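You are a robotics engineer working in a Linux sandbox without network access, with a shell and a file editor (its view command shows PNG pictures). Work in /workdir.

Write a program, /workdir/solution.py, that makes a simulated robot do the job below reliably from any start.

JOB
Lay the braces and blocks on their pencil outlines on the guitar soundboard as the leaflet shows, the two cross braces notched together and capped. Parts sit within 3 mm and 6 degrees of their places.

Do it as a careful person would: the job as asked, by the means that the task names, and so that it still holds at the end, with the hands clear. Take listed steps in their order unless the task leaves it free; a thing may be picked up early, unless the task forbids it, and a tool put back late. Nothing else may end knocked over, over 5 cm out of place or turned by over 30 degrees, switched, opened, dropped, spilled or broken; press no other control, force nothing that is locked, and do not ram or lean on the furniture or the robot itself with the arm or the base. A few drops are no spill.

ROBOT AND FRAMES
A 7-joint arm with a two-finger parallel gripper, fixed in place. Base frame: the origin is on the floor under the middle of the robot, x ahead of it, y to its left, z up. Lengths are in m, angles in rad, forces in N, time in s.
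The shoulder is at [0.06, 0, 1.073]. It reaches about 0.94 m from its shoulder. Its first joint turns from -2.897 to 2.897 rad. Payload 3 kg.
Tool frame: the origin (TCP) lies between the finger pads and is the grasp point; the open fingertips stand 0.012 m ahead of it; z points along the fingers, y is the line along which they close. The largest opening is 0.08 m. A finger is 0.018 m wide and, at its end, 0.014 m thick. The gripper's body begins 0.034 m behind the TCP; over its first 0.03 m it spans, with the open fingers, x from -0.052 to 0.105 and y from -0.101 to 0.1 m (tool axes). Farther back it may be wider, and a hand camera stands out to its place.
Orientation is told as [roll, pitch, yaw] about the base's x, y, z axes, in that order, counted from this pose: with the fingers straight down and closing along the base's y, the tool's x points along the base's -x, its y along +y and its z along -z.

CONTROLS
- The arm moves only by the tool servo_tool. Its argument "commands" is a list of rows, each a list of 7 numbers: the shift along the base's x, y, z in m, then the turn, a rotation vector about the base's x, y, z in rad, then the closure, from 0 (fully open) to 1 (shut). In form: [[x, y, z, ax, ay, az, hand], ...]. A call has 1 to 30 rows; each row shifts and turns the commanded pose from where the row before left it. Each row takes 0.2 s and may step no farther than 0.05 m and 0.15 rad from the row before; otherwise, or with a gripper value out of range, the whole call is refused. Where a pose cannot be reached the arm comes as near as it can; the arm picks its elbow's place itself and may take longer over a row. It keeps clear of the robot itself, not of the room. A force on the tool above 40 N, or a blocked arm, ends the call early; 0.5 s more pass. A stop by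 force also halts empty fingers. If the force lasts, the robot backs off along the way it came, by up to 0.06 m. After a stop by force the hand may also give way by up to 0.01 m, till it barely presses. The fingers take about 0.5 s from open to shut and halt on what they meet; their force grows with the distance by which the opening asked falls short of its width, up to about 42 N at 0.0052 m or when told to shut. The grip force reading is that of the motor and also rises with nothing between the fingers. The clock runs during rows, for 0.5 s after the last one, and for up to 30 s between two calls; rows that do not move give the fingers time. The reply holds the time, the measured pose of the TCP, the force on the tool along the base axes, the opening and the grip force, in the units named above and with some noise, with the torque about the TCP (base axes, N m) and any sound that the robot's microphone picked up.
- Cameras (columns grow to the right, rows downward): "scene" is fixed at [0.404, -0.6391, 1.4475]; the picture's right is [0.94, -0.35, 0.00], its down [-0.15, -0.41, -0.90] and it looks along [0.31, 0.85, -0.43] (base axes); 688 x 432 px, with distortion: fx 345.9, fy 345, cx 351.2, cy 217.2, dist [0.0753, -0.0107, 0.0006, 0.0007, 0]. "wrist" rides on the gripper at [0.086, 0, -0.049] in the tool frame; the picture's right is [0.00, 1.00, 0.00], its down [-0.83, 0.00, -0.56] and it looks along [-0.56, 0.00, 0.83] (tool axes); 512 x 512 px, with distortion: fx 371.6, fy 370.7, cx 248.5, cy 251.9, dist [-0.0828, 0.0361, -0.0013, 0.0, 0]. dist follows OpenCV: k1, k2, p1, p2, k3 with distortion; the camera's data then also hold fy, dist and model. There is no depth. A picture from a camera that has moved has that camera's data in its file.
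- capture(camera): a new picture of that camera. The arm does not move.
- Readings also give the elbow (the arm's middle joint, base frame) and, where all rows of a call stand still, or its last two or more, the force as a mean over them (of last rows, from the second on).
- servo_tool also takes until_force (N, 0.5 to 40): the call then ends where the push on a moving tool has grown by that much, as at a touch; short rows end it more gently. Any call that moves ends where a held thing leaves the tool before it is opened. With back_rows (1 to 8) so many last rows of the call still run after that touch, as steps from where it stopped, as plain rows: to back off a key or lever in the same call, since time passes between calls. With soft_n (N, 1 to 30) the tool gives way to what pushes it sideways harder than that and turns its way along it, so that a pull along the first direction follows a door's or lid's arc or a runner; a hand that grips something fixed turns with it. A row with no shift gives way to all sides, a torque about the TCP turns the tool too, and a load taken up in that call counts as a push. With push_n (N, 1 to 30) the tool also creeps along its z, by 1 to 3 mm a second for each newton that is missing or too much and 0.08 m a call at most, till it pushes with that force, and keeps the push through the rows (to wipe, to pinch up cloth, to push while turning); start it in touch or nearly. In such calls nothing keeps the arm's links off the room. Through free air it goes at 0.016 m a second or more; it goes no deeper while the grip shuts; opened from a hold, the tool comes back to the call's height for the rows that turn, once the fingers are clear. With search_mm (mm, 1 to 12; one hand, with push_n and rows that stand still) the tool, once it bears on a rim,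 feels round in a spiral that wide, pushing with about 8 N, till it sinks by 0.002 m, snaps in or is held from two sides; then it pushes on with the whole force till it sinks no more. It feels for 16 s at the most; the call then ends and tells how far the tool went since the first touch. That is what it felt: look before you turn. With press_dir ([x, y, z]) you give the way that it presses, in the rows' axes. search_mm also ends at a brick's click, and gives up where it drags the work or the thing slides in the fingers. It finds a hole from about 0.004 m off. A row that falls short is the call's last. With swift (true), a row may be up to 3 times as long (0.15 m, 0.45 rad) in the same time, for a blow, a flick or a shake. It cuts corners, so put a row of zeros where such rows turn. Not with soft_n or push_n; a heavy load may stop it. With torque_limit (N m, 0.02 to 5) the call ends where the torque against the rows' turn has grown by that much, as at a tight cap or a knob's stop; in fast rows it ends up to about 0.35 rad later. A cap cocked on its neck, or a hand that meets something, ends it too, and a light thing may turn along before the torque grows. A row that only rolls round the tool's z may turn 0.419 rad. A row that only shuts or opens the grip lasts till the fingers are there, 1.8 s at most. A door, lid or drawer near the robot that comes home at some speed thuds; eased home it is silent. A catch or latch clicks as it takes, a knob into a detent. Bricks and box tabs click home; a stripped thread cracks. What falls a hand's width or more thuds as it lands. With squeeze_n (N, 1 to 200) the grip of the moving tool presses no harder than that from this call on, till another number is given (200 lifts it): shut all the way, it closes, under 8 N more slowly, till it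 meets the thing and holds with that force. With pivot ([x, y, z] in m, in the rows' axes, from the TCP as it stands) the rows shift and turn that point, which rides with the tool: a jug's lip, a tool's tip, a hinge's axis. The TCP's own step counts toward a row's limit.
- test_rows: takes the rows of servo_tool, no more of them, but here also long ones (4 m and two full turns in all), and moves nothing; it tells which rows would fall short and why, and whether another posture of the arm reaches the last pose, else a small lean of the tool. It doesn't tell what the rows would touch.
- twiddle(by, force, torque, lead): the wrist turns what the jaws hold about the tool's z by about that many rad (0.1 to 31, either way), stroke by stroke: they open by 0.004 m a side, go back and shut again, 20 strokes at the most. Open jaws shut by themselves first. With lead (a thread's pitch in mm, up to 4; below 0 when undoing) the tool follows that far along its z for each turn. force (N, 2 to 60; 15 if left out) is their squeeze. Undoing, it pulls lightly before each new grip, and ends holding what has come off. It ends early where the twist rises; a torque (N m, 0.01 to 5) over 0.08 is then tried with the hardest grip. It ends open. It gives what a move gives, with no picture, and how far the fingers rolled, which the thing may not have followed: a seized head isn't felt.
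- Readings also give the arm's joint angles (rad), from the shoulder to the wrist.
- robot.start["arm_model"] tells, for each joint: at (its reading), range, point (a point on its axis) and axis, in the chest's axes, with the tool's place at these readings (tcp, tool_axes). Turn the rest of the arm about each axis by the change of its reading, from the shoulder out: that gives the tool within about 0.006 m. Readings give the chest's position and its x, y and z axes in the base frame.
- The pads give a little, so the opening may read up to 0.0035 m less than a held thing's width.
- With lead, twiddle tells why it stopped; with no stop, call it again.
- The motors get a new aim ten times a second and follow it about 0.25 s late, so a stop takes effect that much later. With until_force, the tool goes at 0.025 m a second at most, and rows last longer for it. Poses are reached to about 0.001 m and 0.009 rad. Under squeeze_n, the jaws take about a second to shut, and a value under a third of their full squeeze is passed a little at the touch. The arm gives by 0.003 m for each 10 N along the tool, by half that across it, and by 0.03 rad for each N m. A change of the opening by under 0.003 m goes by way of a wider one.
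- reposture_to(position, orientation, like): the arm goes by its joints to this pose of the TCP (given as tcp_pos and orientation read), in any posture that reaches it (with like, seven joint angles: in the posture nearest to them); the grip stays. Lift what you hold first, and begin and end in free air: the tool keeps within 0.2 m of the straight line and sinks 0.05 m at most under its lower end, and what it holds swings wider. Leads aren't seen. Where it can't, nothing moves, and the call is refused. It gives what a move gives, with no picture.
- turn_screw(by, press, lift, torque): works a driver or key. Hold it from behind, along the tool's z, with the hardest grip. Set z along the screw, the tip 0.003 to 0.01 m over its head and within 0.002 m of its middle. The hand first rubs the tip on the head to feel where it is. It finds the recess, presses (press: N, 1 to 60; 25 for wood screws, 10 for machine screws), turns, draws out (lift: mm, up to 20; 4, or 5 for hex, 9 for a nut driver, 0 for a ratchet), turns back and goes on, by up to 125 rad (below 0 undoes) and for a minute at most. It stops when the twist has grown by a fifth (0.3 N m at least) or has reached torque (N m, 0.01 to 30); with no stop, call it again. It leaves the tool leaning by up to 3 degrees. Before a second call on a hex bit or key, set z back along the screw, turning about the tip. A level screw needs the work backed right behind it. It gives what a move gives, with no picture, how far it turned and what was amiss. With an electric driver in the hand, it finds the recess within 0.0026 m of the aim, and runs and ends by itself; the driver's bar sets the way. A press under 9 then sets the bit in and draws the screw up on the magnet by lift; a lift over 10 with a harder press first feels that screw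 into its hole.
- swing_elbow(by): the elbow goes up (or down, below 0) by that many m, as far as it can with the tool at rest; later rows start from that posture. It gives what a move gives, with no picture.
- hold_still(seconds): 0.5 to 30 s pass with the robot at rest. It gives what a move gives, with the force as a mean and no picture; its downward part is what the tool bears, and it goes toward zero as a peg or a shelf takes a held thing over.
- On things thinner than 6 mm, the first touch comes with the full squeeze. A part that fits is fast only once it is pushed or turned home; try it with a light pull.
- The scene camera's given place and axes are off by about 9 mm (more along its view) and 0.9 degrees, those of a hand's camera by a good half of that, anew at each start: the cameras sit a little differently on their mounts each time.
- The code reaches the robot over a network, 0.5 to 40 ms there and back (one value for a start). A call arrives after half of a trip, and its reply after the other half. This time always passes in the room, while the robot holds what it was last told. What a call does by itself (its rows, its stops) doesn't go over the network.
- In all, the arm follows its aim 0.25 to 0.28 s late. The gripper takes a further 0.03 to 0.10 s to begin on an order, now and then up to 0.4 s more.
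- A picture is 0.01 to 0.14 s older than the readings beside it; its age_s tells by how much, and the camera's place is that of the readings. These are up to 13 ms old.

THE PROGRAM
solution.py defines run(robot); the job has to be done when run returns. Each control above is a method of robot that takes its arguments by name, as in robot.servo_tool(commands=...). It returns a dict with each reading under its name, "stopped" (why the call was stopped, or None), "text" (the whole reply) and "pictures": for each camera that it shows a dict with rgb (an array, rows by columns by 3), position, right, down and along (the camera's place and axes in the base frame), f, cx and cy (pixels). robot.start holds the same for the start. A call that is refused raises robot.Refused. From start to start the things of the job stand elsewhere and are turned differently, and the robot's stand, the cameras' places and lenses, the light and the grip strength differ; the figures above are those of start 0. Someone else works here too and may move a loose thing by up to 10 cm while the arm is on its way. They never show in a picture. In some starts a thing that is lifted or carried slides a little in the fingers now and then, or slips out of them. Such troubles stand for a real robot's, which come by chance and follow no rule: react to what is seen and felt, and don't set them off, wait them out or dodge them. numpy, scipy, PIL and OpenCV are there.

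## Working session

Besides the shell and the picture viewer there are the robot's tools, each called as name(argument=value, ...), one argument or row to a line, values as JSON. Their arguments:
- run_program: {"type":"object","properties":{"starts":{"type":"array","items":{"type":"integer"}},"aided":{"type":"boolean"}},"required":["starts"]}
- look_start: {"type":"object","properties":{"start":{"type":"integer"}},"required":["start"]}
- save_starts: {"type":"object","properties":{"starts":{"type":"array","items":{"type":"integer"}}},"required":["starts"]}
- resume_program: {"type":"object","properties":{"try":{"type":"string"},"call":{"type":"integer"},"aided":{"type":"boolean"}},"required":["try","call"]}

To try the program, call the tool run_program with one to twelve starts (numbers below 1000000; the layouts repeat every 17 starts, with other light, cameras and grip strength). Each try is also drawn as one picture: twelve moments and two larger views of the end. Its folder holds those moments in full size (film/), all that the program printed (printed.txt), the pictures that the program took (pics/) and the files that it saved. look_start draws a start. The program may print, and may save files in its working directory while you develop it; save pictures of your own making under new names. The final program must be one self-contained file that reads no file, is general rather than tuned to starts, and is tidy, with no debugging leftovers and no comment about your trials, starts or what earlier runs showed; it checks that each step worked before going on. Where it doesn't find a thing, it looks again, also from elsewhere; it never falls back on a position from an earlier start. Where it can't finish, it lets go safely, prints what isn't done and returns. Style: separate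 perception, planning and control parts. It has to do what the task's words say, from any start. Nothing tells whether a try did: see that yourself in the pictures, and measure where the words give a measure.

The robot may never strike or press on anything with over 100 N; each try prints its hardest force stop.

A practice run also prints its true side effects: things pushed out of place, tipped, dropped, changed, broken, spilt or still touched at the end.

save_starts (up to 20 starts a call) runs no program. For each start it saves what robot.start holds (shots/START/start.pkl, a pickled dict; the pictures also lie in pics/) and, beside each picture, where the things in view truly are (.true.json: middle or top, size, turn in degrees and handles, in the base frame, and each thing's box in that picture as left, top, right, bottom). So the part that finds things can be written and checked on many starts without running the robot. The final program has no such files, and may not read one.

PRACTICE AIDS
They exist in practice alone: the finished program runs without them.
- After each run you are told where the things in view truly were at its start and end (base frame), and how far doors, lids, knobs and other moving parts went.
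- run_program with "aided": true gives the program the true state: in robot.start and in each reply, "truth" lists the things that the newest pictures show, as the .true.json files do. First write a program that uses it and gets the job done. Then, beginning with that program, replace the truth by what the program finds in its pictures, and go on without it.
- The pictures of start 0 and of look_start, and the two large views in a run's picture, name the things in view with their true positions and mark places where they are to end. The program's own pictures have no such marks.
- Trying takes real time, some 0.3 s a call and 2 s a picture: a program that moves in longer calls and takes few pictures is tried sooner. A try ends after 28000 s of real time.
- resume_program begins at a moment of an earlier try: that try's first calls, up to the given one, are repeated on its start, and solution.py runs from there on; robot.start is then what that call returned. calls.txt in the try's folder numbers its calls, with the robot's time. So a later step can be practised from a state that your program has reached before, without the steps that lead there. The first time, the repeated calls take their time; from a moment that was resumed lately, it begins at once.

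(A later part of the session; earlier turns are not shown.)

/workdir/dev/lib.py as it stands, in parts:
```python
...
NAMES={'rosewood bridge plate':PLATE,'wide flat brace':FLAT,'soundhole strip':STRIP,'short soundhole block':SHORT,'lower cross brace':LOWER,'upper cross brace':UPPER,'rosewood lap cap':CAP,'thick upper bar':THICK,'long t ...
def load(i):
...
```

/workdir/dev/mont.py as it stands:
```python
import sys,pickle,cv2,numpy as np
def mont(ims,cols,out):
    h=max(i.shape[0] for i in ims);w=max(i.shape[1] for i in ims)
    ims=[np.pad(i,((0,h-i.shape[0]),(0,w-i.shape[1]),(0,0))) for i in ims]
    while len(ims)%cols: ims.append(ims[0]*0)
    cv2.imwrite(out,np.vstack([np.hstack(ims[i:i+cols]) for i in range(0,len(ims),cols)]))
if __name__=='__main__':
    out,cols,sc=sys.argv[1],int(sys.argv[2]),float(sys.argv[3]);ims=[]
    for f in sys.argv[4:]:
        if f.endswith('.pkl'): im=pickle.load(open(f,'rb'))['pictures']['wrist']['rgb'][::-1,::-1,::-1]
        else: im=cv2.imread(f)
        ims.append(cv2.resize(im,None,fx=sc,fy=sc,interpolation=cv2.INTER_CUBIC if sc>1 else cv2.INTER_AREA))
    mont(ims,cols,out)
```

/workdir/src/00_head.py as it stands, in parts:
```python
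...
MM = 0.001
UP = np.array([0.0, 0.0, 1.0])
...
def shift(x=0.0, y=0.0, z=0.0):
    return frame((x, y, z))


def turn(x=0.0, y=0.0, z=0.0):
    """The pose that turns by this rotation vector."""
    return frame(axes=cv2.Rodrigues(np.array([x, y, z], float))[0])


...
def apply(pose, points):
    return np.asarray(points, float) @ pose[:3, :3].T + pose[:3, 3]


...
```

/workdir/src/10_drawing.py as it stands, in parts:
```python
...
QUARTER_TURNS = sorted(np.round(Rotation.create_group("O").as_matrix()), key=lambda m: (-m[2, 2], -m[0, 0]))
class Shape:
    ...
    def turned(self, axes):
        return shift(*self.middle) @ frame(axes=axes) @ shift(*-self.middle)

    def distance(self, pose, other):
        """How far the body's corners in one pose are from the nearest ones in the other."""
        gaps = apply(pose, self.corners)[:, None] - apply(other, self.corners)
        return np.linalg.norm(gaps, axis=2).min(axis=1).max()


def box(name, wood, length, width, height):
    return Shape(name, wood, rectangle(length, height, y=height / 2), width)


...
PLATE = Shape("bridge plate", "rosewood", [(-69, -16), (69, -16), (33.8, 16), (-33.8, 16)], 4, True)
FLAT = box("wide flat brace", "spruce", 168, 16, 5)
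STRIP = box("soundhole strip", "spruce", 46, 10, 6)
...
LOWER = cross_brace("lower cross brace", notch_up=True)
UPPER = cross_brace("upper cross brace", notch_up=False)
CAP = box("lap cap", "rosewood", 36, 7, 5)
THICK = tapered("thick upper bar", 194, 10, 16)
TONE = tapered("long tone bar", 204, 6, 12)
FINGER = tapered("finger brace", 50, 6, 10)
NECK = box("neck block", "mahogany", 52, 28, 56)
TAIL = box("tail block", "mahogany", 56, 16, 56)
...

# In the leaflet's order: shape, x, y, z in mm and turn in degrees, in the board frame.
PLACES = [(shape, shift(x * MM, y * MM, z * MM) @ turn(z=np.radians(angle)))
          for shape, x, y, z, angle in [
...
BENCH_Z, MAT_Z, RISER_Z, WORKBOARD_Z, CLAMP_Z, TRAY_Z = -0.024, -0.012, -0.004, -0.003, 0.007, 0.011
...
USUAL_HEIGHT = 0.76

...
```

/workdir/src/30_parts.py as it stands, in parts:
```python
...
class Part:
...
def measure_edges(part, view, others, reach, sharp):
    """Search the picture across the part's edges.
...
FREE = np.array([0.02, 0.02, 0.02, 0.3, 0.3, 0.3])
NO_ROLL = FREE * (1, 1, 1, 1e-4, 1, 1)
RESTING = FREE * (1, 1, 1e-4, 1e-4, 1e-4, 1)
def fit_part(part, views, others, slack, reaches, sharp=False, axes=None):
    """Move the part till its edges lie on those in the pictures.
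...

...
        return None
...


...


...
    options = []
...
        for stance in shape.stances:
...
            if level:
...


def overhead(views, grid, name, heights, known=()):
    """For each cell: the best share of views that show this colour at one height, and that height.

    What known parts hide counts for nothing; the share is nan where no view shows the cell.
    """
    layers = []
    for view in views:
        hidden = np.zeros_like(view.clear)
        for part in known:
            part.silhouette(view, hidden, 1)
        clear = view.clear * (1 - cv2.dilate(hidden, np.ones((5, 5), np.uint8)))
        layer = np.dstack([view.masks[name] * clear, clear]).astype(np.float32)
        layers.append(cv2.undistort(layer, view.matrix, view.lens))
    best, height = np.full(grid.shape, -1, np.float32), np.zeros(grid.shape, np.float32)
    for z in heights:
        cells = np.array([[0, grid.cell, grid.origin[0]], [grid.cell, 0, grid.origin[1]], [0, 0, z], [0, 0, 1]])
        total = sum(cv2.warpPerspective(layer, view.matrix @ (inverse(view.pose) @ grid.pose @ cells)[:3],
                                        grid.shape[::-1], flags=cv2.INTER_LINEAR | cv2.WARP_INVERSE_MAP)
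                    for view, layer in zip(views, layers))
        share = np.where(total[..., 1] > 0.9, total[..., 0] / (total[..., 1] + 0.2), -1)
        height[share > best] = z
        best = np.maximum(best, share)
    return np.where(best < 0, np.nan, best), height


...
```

View /workdir/v/a.png

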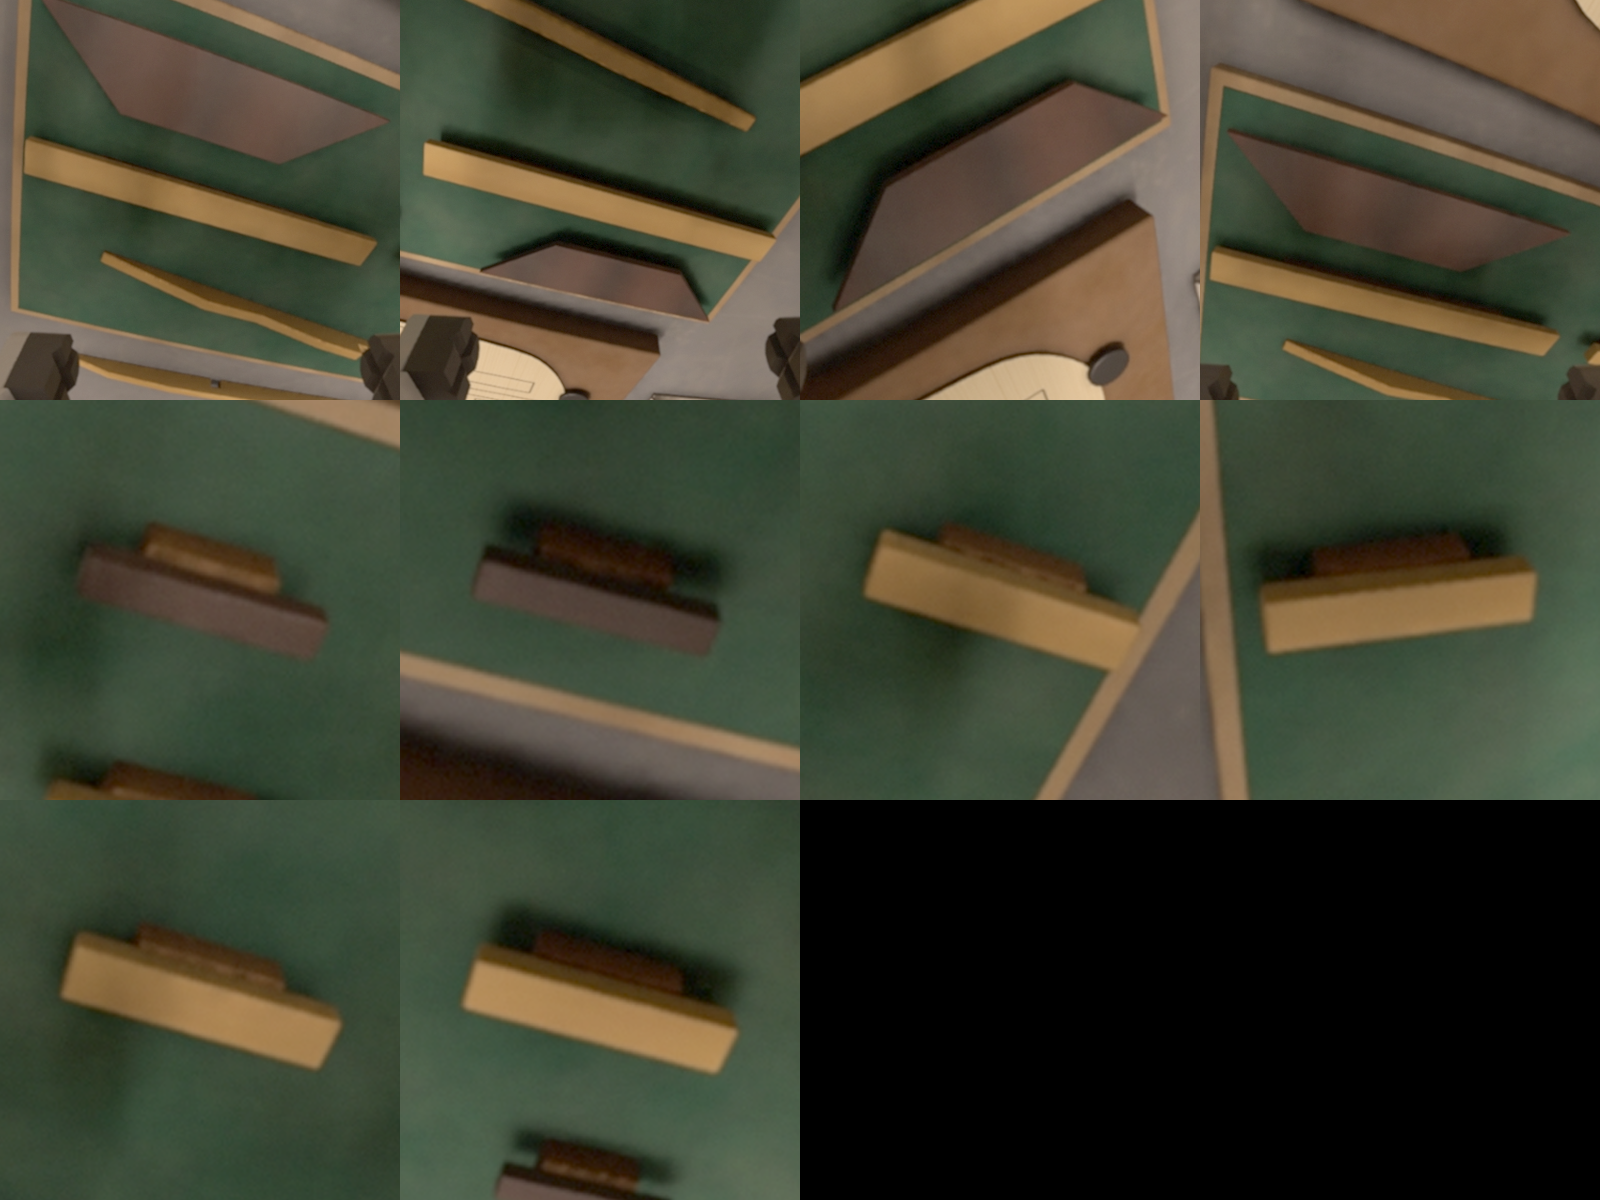

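```bash
cd /workdir && python3 - <<'E'
import re
p='src/30_parts.py'; s=open(p).read()
s=s.replace('''def overhead(views''','''def set_level(part, board):
    """The part laid exactly flat on the nearest surface; None if it is too far from that."""
    axes = part.pose[:3, :3]
    top = axes[:, np.abs(axes[2]).argmax()]
    top = top * np.sign(top[2])
    pose = shift(*part.middle) @ turn(*np.cross(top, UP)) @ shift(*-part.middle) @ part.pose
    low = apply(pose, part.shape.corners)[:, 2].min() - board[2, 3]
    surface = min(SURFACES, key=lambda z: abs(z - low))
    if part.shape.distance(pose, part.pose) > 3 * MM or abs(surface - low) > 3.5 * MM:
        return None
    return Part(part.shape, shift(z=surface - low) @ pose, part.fit, part.seen)


def crispness(part, views, others):
    """How closely the steepest steps in the pictures follow the part's edges, from 0 to 1."""
    offsets = np.concatenate([measure_edges(part, view, others, 2.5, True)[1] for view in views] + [[]])
    return np.nan_to_num(np.exp(-np.square(offsets + 0.3))).sum() / max(len(offsets), 20)


def identify(part, views, others, board):
    """Measure a part in close views, trying each stance of each shape that it may be taken for."""
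    slack = FREE if part.shape.wood == "mahogany" else NO_ROLL
    part = fit_part(part, views, others, slack, (14, 10, 6))
    upright = min((part.pose @ part.shape.turned(axes) for axes in QUARTER_TURNS),
                  key=lambda pose: np.abs(pose - part.level)[:3, :3].sum())
    options = []
    for shape in next((group for group in LOOKALIKES if part.shape in group), [part.shape]):
        for stance in shape.stances:
            guess = Part(shape, upright @ shift(*part.shape.middle - shape.middle) @ stance)
            guess = fit_part(guess, views, others, slack, (10, 6, 4))
            guess = fit_part(guess, views, others, slack, (3, 2, 1.5), sharp=True)
            level = set_level(guess, board)
            if level:
                options.append(fit_part(level, views, others, RESTING, (2, 1.5), sharp=True))
            options.append(guess)
            options[-1].free = True
    return [(crispness(o, views, others), o) for o in options]


def overhead(views''')
open(p,'w').write(s)
p='src/10_drawing.py'; s=open(p).read()
s=s.replace('''
# In the leaflet's order''','''LOOKALIKES = [(LOWER, UPPER), (THICK, TONE), (FINGER, STRIP)]
RISERS = {shape: box("riser", "walnut", 0.55 * shape.size[0] / MM, 11, 8) for shape in (PLATE, FLAT, STRIP, CAP)}

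# In the leaflet's order''')
s=s.replace('''USUAL_HEIGHT = 0.76''','''LAP_Z = 0.015
SURFACES = (BENCH_Z, MAT_Z, RISER_Z, 0.0, LAP_Z)
USUAL_HEIGHT = 0.76''')
open(p,'w').write(s)
E
cat > dev/idn.py <<'E'
exec(open('dev/lib.py').read())
SH={s.name:s for s in NAMES.values()}
for i in map(int,sys.argv[1:]):
    cal,views,tags,truth=load(i); r=pickle.load(open(f'rec/{i}.pkl','rb'))
    parts=[Part(SH[n],p) for n,p in r['parts']]
    ris=[Part(RISERS[p.shape],(set_level(p,cal.board) or p).pose@shift(z=-0.008)) for p in parts if p.shape in RISERS]
    for n,p in enumerate(parts):
        vs=[v for v,t in zip(views,tags) if t==f'close{n}']
        if not vs: continue
        t0=time.time()
        o=[q for q in parts if q is not p]+ris
        t=min(truth,key=lambda t:np.linalg.norm(t['centre']-p.middle))
        ops=sorted(identify(p,vs,o,cal.board),key=lambda x:-x[0])
        def desc(c,q):
            yaw=np.degrees(np.arctan2(q.pose[1,0],q.pose[0,0]))-t['yaw']-(90 if q.shape in(PLATE,NECK,TAIL) else 0)
            return '%s%s t%.0f y%.0f %.2f/%.2f'%(q.shape.name[:5],'*' if hasattr(q,'free') else '',np.degrees(np.arccos(np.clip(q.pose[2,2],-1,1))),(yaw+90)%360-90,c,q.fit)
        print(i,'%-14s'%t['name'][:14],'t%d'%t['tilt'],((ops[0][1].middle-t['centre'])*1e3).round(1),' | '.join(desc(*x) for x in ops[:4]),'%.1fs'%(time.time()-t0))
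E
(python3 dev/idn.py 17 21 > /tmp/a.txt 2>&1 & python3 dev/idn.py 24 32 > /tmp/b.txt 2>&1; wait); cat /tmp/a.txt /tmp/b.txt
```

```text
17 lower cross br t5 [133.6 265.3 -12.3] short t90 y218 0.17/0.00 | short t0 y222 0.17/0.00 | short* t3 y222 0.16/0.00 | short* t90 y219 0.15/0.00 0.4s
17 neck block     t0 [-0.6  0.6  0.2] neck  t0 y0 0.61/0.86 | neck * t0 y0 0.60/0.85 | neck * t90 y266 0.39/0.53 | neck  t90 y184 0.32/0.50 0.8s
17 finger brace   t0 [-0.3 -0.  -0.6] finge* t0 y180 0.64/0.57 | finge t0 y180 0.58/0.59 | sound* t90 y180 0.49/0.37 | finge* t180 y180 0.44/0.38 1.2s
17 long tone bar  t0 [-0.4  0.2 -0.2] long * t0 y180 0.69/0.62 | long  t0 y180 0.66/0.63 | long * t180 y180 0.45/0.40 | long  t180 y180 0.43/0.40 1.7s
17 finger brace   t0 [ 0.3  0.7 -0.5] finge* t0 y180 0.62/0.58 | finge t0 y180 0.57/0.56 | sound* t90 y180 0.48/0.34 | finge* t180 y180 0.44/0.35 1.4s
17 thick upper ba t5 [ 0.7 -0.1 -0.1] thick* t5 y-0 0.70/0.56 | thick* t176 y-0 0.44/0.36 | long * t4 y-0 0.26/0.32 | thick* t90 y-0 0.19/0.20 1.2s
17 wide flat brac t0 [-0.6 -0.1  0.7] wide  t0 y179 0.91/0.75 | wide * t0 y179 0.91/0.75 | wide * t90 y179 0.24/0.32 0.5s
17 rosewood bridg t0 [ 0.2 -0.1  0.3] bridg* t0 y-1 0.66/0.62 | bridg t0 y-1 0.65/0.62 | bridg t0 y179 0.37/0.19 | bridg* t0 y179 0.36/0.19 0.5s
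17 upper cross br t0 [-0.2  0.2  0.5] upper* t0 y-1 0.61/0.59 | upper t0 y-1 0.61/0.60 | lower t0 y-1 0.59/0.58 | lower* t0 y-1 0.58/0.57 5.1s
17 lower cross br t5 [-0.1  0.6 -0.2] lower* t3 y-0 0.70/0.72 | upper* t3 y-0 0.68/0.69 | upper* t2 y180 0.47/0.62 | lower* t2 y180 0.46/0.64 3.7s
17 tail block     t0 [ 0.2  0.  -0.2] tail * t0 y-0 0.65/0.82 | tail  t0 y-0 0.63/0.79 | tail * t97 y-0 0.18/0.18 0.5s
17 long tone bar  t5 [-0.5  0.  -0.1] long * t5 y0 0.67/0.56 | long * t175 y0 0.46/0.40 | long * t90 y-0 0.25/0.26 | thick* t5 y-0 0.22/0.26 1.4s
17 soundhole stri t0 [-0.7 -0.1  0.2] sound t0 y179 0.88/0.76 | sound* t0 y179 0.88/0.76 | finge* t90 y179 0.60/0.52 | finge* t90 y180 0.60/0.55 1.4s
17 rosewood lap c t0 [-0.2  0.   2.9] lap c* t9 y181 0.30/0.32 | lap c* t90 y179 0.26/0.38 | lap c t0 y179 0.18/0.22 0.5s
17 soundhole stri t0 [-0.  -0.   0.2] sound t0 y180 0.85/0.73 | sound* t0 y180 0.85/0.74 | finge* t90 y179 0.60/0.51 | finge t90 y179 0.59/0.52 1.6s
21 thick upper ba t0 [-0.   0.1 -0.1] thick* t0 y180 0.73/0.66 | thick t0 y180 0.72/0.64 | thick t180 y180 0.45/0.33 | thick* t180 y180 0.45/0.34 1.8s
21 long tone bar  t0 [ 0.2 -0.1 -0.3] long  t0 y180 0.70/0.62 | long * t0 y180 0.70/0.63 | long  t180 y180 0.49/0.39 | long * t180 y180 0.48/0.39 1.7s
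21 upper cross br t0 [258.4  48.1  -0.8] short* t90 y-3 0.16/0.00 | short* t2 y-4 0.15/0.00 | short t0 y-7 0.14/0.00 | short* t77 y0 0.14/0.00 0.3s
21 long tone bar  t0 [-0.1 -0.  -0.3] long * t0 y180 0.71/0.66 | long  t0 y180 0.70/0.65 | long * t180 y180 0.47/0.40 | long  t180 y180 0.46/0.39 1.7s
21 tail block     t0 [ 0.1 -0.3  0.6] tail * t0 y180 0.48/0.71 | tail  t0 y180 0.48/0.74 | tail * t100 y180 0.17/0.18 0.5s
21 finger brace   t0 [ 0.   0.  -0.3] finge t0 y180 0.63/0.61 | finge* t0 y180 0.61/0.59 | sound* t90 y180 0.44/0.37 | finge* t180 y180 0.42/0.36 1.3s
21 wide flat brac t0 [-0.3  0.   0.6] wide * t0 y180 0.94/0.78 | wide  t0 y180 0.79/0.72 | wide * t90 y180 0.23/0.38 | wide  t90 y180 0.00/0.00 0.5s
21 upper cross br t0 [0.3 0.1 0.3] upper* t0 y0 0.70/0.66 | upper t0 y0 0.70/0.66 | lower* t0 y0 0.67/0.64 | lower t0 y0 0.67/0.64 4.2s
21 lower cross br t0 [-0.3  0.2 -0.5] lower* t0 y0 0.65/0.66 | upper* t0 y0 0.63/0.63 | lower t0 y0 0.62/0.62 | upper t0 y0 0.61/0.59 4.5s
21 rosewood bridg t0 [ 0.3 -0.4 -0.2] bridg* t0 y1 0.62/0.57 | bridg t0 y1 0.61/0.59 | bridg* t0 y180 0.32/0.16 | bridg t0 y180 0.31/0.17 0.5s
21 rosewood lap c t0 [-0.4  0.1  0.2] lap c t0 y181 0.40/0.45 | lap c* t0 y181 0.38/0.45 | lap c* t90 y183 0.29/0.37 | lap c t90 y183 0.23/0.37 0.5s
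21 soundhole stri t0 [-0.2 -0.2  0.1] sound* t0 y181 0.84/0.72 | sound t0 y181 0.74/0.71 | finge* t90 y181 0.58/0.52 | finge* t90 y181 0.57/0.51 1.4s
21 soundhole stri t0 [-0.2 -0.4 -0.3] sound* t0 y181 0.80/0.73 | sound t0 y181 0.79/0.73 | finge t90 y181 0.52/0.55 | finge t90 y181 0.52/0.53 1.5s
21 neck block     t0 [ 0.6  0.2 -0.8] neck * t1 y-0 0.45/0.54 | neck  t0 y0 0.40/0.45 | neck * t90 y260 0.34/0.42 | neck * t98 y-78 0.09/0.12 0.6s
24 thick upper ba t0 [ 0.3  0.3 -0.2] thick t0 y180 0.56/0.55 | thick* t0 y180 0.55/0.54 | thick* t180 y180 0.36/0.27 | thick t180 y180 0.36/0.28 2.2s
24 long tone bar  t90 [-0.2  0.2 -0. ] long * t90 y180 0.58/0.59 | long  t90 y180 0.57/0.58 | long * t90 y180 0.36/0.29 | thick* t90 y179 0.35/0.26 1.8s
24 lower cross br t0 [115.7 221.4  -3.9] short* t2 y198 0.23/0.00 | short t0 y198 0.22/0.00 | short t90 y198 0.21/0.00 | short* t90 y197 0.21/0.00 0.4s
24 neck block     t0 [-0.1  0.5  0.1] neck * t0 y0 0.62/0.89 | neck  t0 y0 0.62/0.90 | neck * t89 y41 0.41/0.52 | neck  t90 y44 0.34/0.57 0.7s
24 tail block     t0 [ 0.1 -0.1  0. ] tail * t0 y181 0.67/0.89 | tail  t0 y181 0.67/0.90 | tail * t96 y180 0.16/0.18 0.5s
24 long tone bar  t0 [-0.1  0.7 -0.2] long  t0 y180 0.58/0.59 | long * t0 y180 0.56/0.58 | long  t180 y180 0.37/0.37 | long * t180 y180 0.36/0.35 2.0s
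24 upper cross br t0 [0.  0.5 0.4] upper* t0 y-0 0.70/0.61 | upper t0 y-0 0.69/0.60 | lower* t0 y-0 0.67/0.60 | lower t0 y-0 0.66/0.59 4.9s
24 lower cross br t0 [-0.1  0.5 -0.8] lower* t0 y-0 0.66/0.66 | lower t0 y-0 0.65/0.66 | upper* t0 y-0 0.64/0.64 | upper t0 y-0 0.62/0.63 4.9s
24 wide flat brac t0 [-0.2  0.5  0.5] wide * t0 y180 0.89/0.78 | wide  t0 y180 0.84/0.74 | wide * t90 y180 0.24/0.40 0.5s
24 rosewood bridg t0 [-0.3 -0.5  0.1] bridg* t0 y0 0.73/0.58 | bridg t0 y0 0.68/0.58 | bridg* t0 y180 0.37/0.15 | bridg t0 y180 0.36/0.19 0.6s
24 soundhole stri t0 [-0.  -0.5 -0.1] sound* t0 y180 0.74/0.69 | sound t0 y180 0.72/0.69 | finge* t90 y180 0.56/0.54 | finge t90 y180 0.55/0.53 1.5s
24 rosewood lap c t0 [ 0.5  0.3 -0. ] lap c* t0 y180 0.58/0.46 | lap c t0 y180 0.57/0.44 | lap c* t90 y181 0.33/0.43 | lap c t90 y179 0.29/0.37 0.5s
24 soundhole stri t0 [0.3 0.2 0. ] sound* t0 y180 0.84/0.75 | sound t0 y180 0.79/0.73 | finge* t90 y180 0.61/0.56 | finge t90 y180 0.59/0.55 1.6s
32 upper cross br t0 [-89.  205.3 -12.1] short* t90 y3 0.20/0.00 | short t0 y6 0.17/0.00 | short* t1 y5 0.16/0.00 | short* t87 y11 0.08/0.00 0.3s
32 thick upper ba t0 [ 0.3  0.3 -0.7] thick* t0 y180 0.68/0.61 | thick t0 y180 0.67/0.61 | thick* t180 y180 0.44/0.31 | thick t180 y180 0.42/0.30 2.0s
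32 finger brace   t0 [ 0.   0.7 -1.1] finge* t0 y180 0.54/0.47 | finge t0 y179 0.51/0.50 | sound* t90 y180 0.38/0.30 | finge* t180 y180 0.35/0.30 1.1s
32 long tone bar  t0 [-0.2  1.1 -0.9] long * t0 y180 0.64/0.52 | long  t0 y180 0.61/0.55 | long * t180 y180 0.46/0.35 | long  t180 y180 0.40/0.33 1.5s
32 finger brace   t0 [-0.4  0.8 -0.8] finge* t1 y180 0.53/0.51 | finge t0 y180 0.52/0.55 | sound* t90 y180 0.38/0.33 | finge* t179 y180 0.37/0.32 1.2s
32 rosewood lap c t0 [-0.2  0.4 -0.6] lap c* t1 y180 0.53/0.49 | lap c t0 y180 0.47/0.51 | lap c* t90 y182 0.29/0.42 | lap c t90 y179 0.22/0.35 0.5s
32 neck block     t90 [-0.5  0.7 -1.3] neck * t90 y179 0.61/0.80 | neck  t90 y180 0.54/0.77 | neck * t9 y267 0.15/0.25 | neck * t91 y161 0.14/0.31 0.6s
32 rosewood bridg t0 [ 0.4 -0.6 -0.2] bridg* t0 y0 0.64/0.67 | bridg t0 y0 0.60/0.68 | bridg* t0 y180 0.40/0.27 | bridg t0 y180 0.35/0.29 0.5s
32 long tone bar  t0 [-0.4  0.7 -0.8] long * t0 y180 0.71/0.65 | long  t0 y180 0.68/0.66 | long * t180 y180 0.46/0.42 | long  t180 y180 0.43/0.46 1.6s
32 wide flat brac t0 [-0.1 -0.3 -0.2] wide * t0 y180 0.77/0.69 | wide  t0 y180 0.75/0.68 | wide * t90 y180 0.25/0.37 0.4s
32 soundhole stri t0 [-0.3  0.3 -0.5] sound* t0 y180 0.78/0.69 | sound t0 y180 0.77/0.68 | finge* t90 y180 0.53/0.49 | finge t90 y180 0.52/0.50 1.4s
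32 lower cross br t3 [-0.8  0.3 -1.2] lower* t4 y-0 0.77/0.73 | upper* t4 y-0 0.75/0.71 | upper* t3 y180 0.46/0.68 | lower* t3 y180 0.46/0.68 3.2s
32 upper cross br t0 [-0.5  0.2  0.1] upper* t0 y-0 0.74/0.72 | upper t0 y-0 0.73/0.70 | lower* t0 y-0 0.71/0.69 | lower t0 y-0 0.70/0.67 4.5s
32 soundhole stri t0 [ 0.2 -0.4 -0.6] sound* t0 y180 0.63/0.63 | sound t0 y180 0.63/0.62 | finge t90 y180 0.45/0.48 | finge* t90 y180 0.45/0.48 1.4s
```

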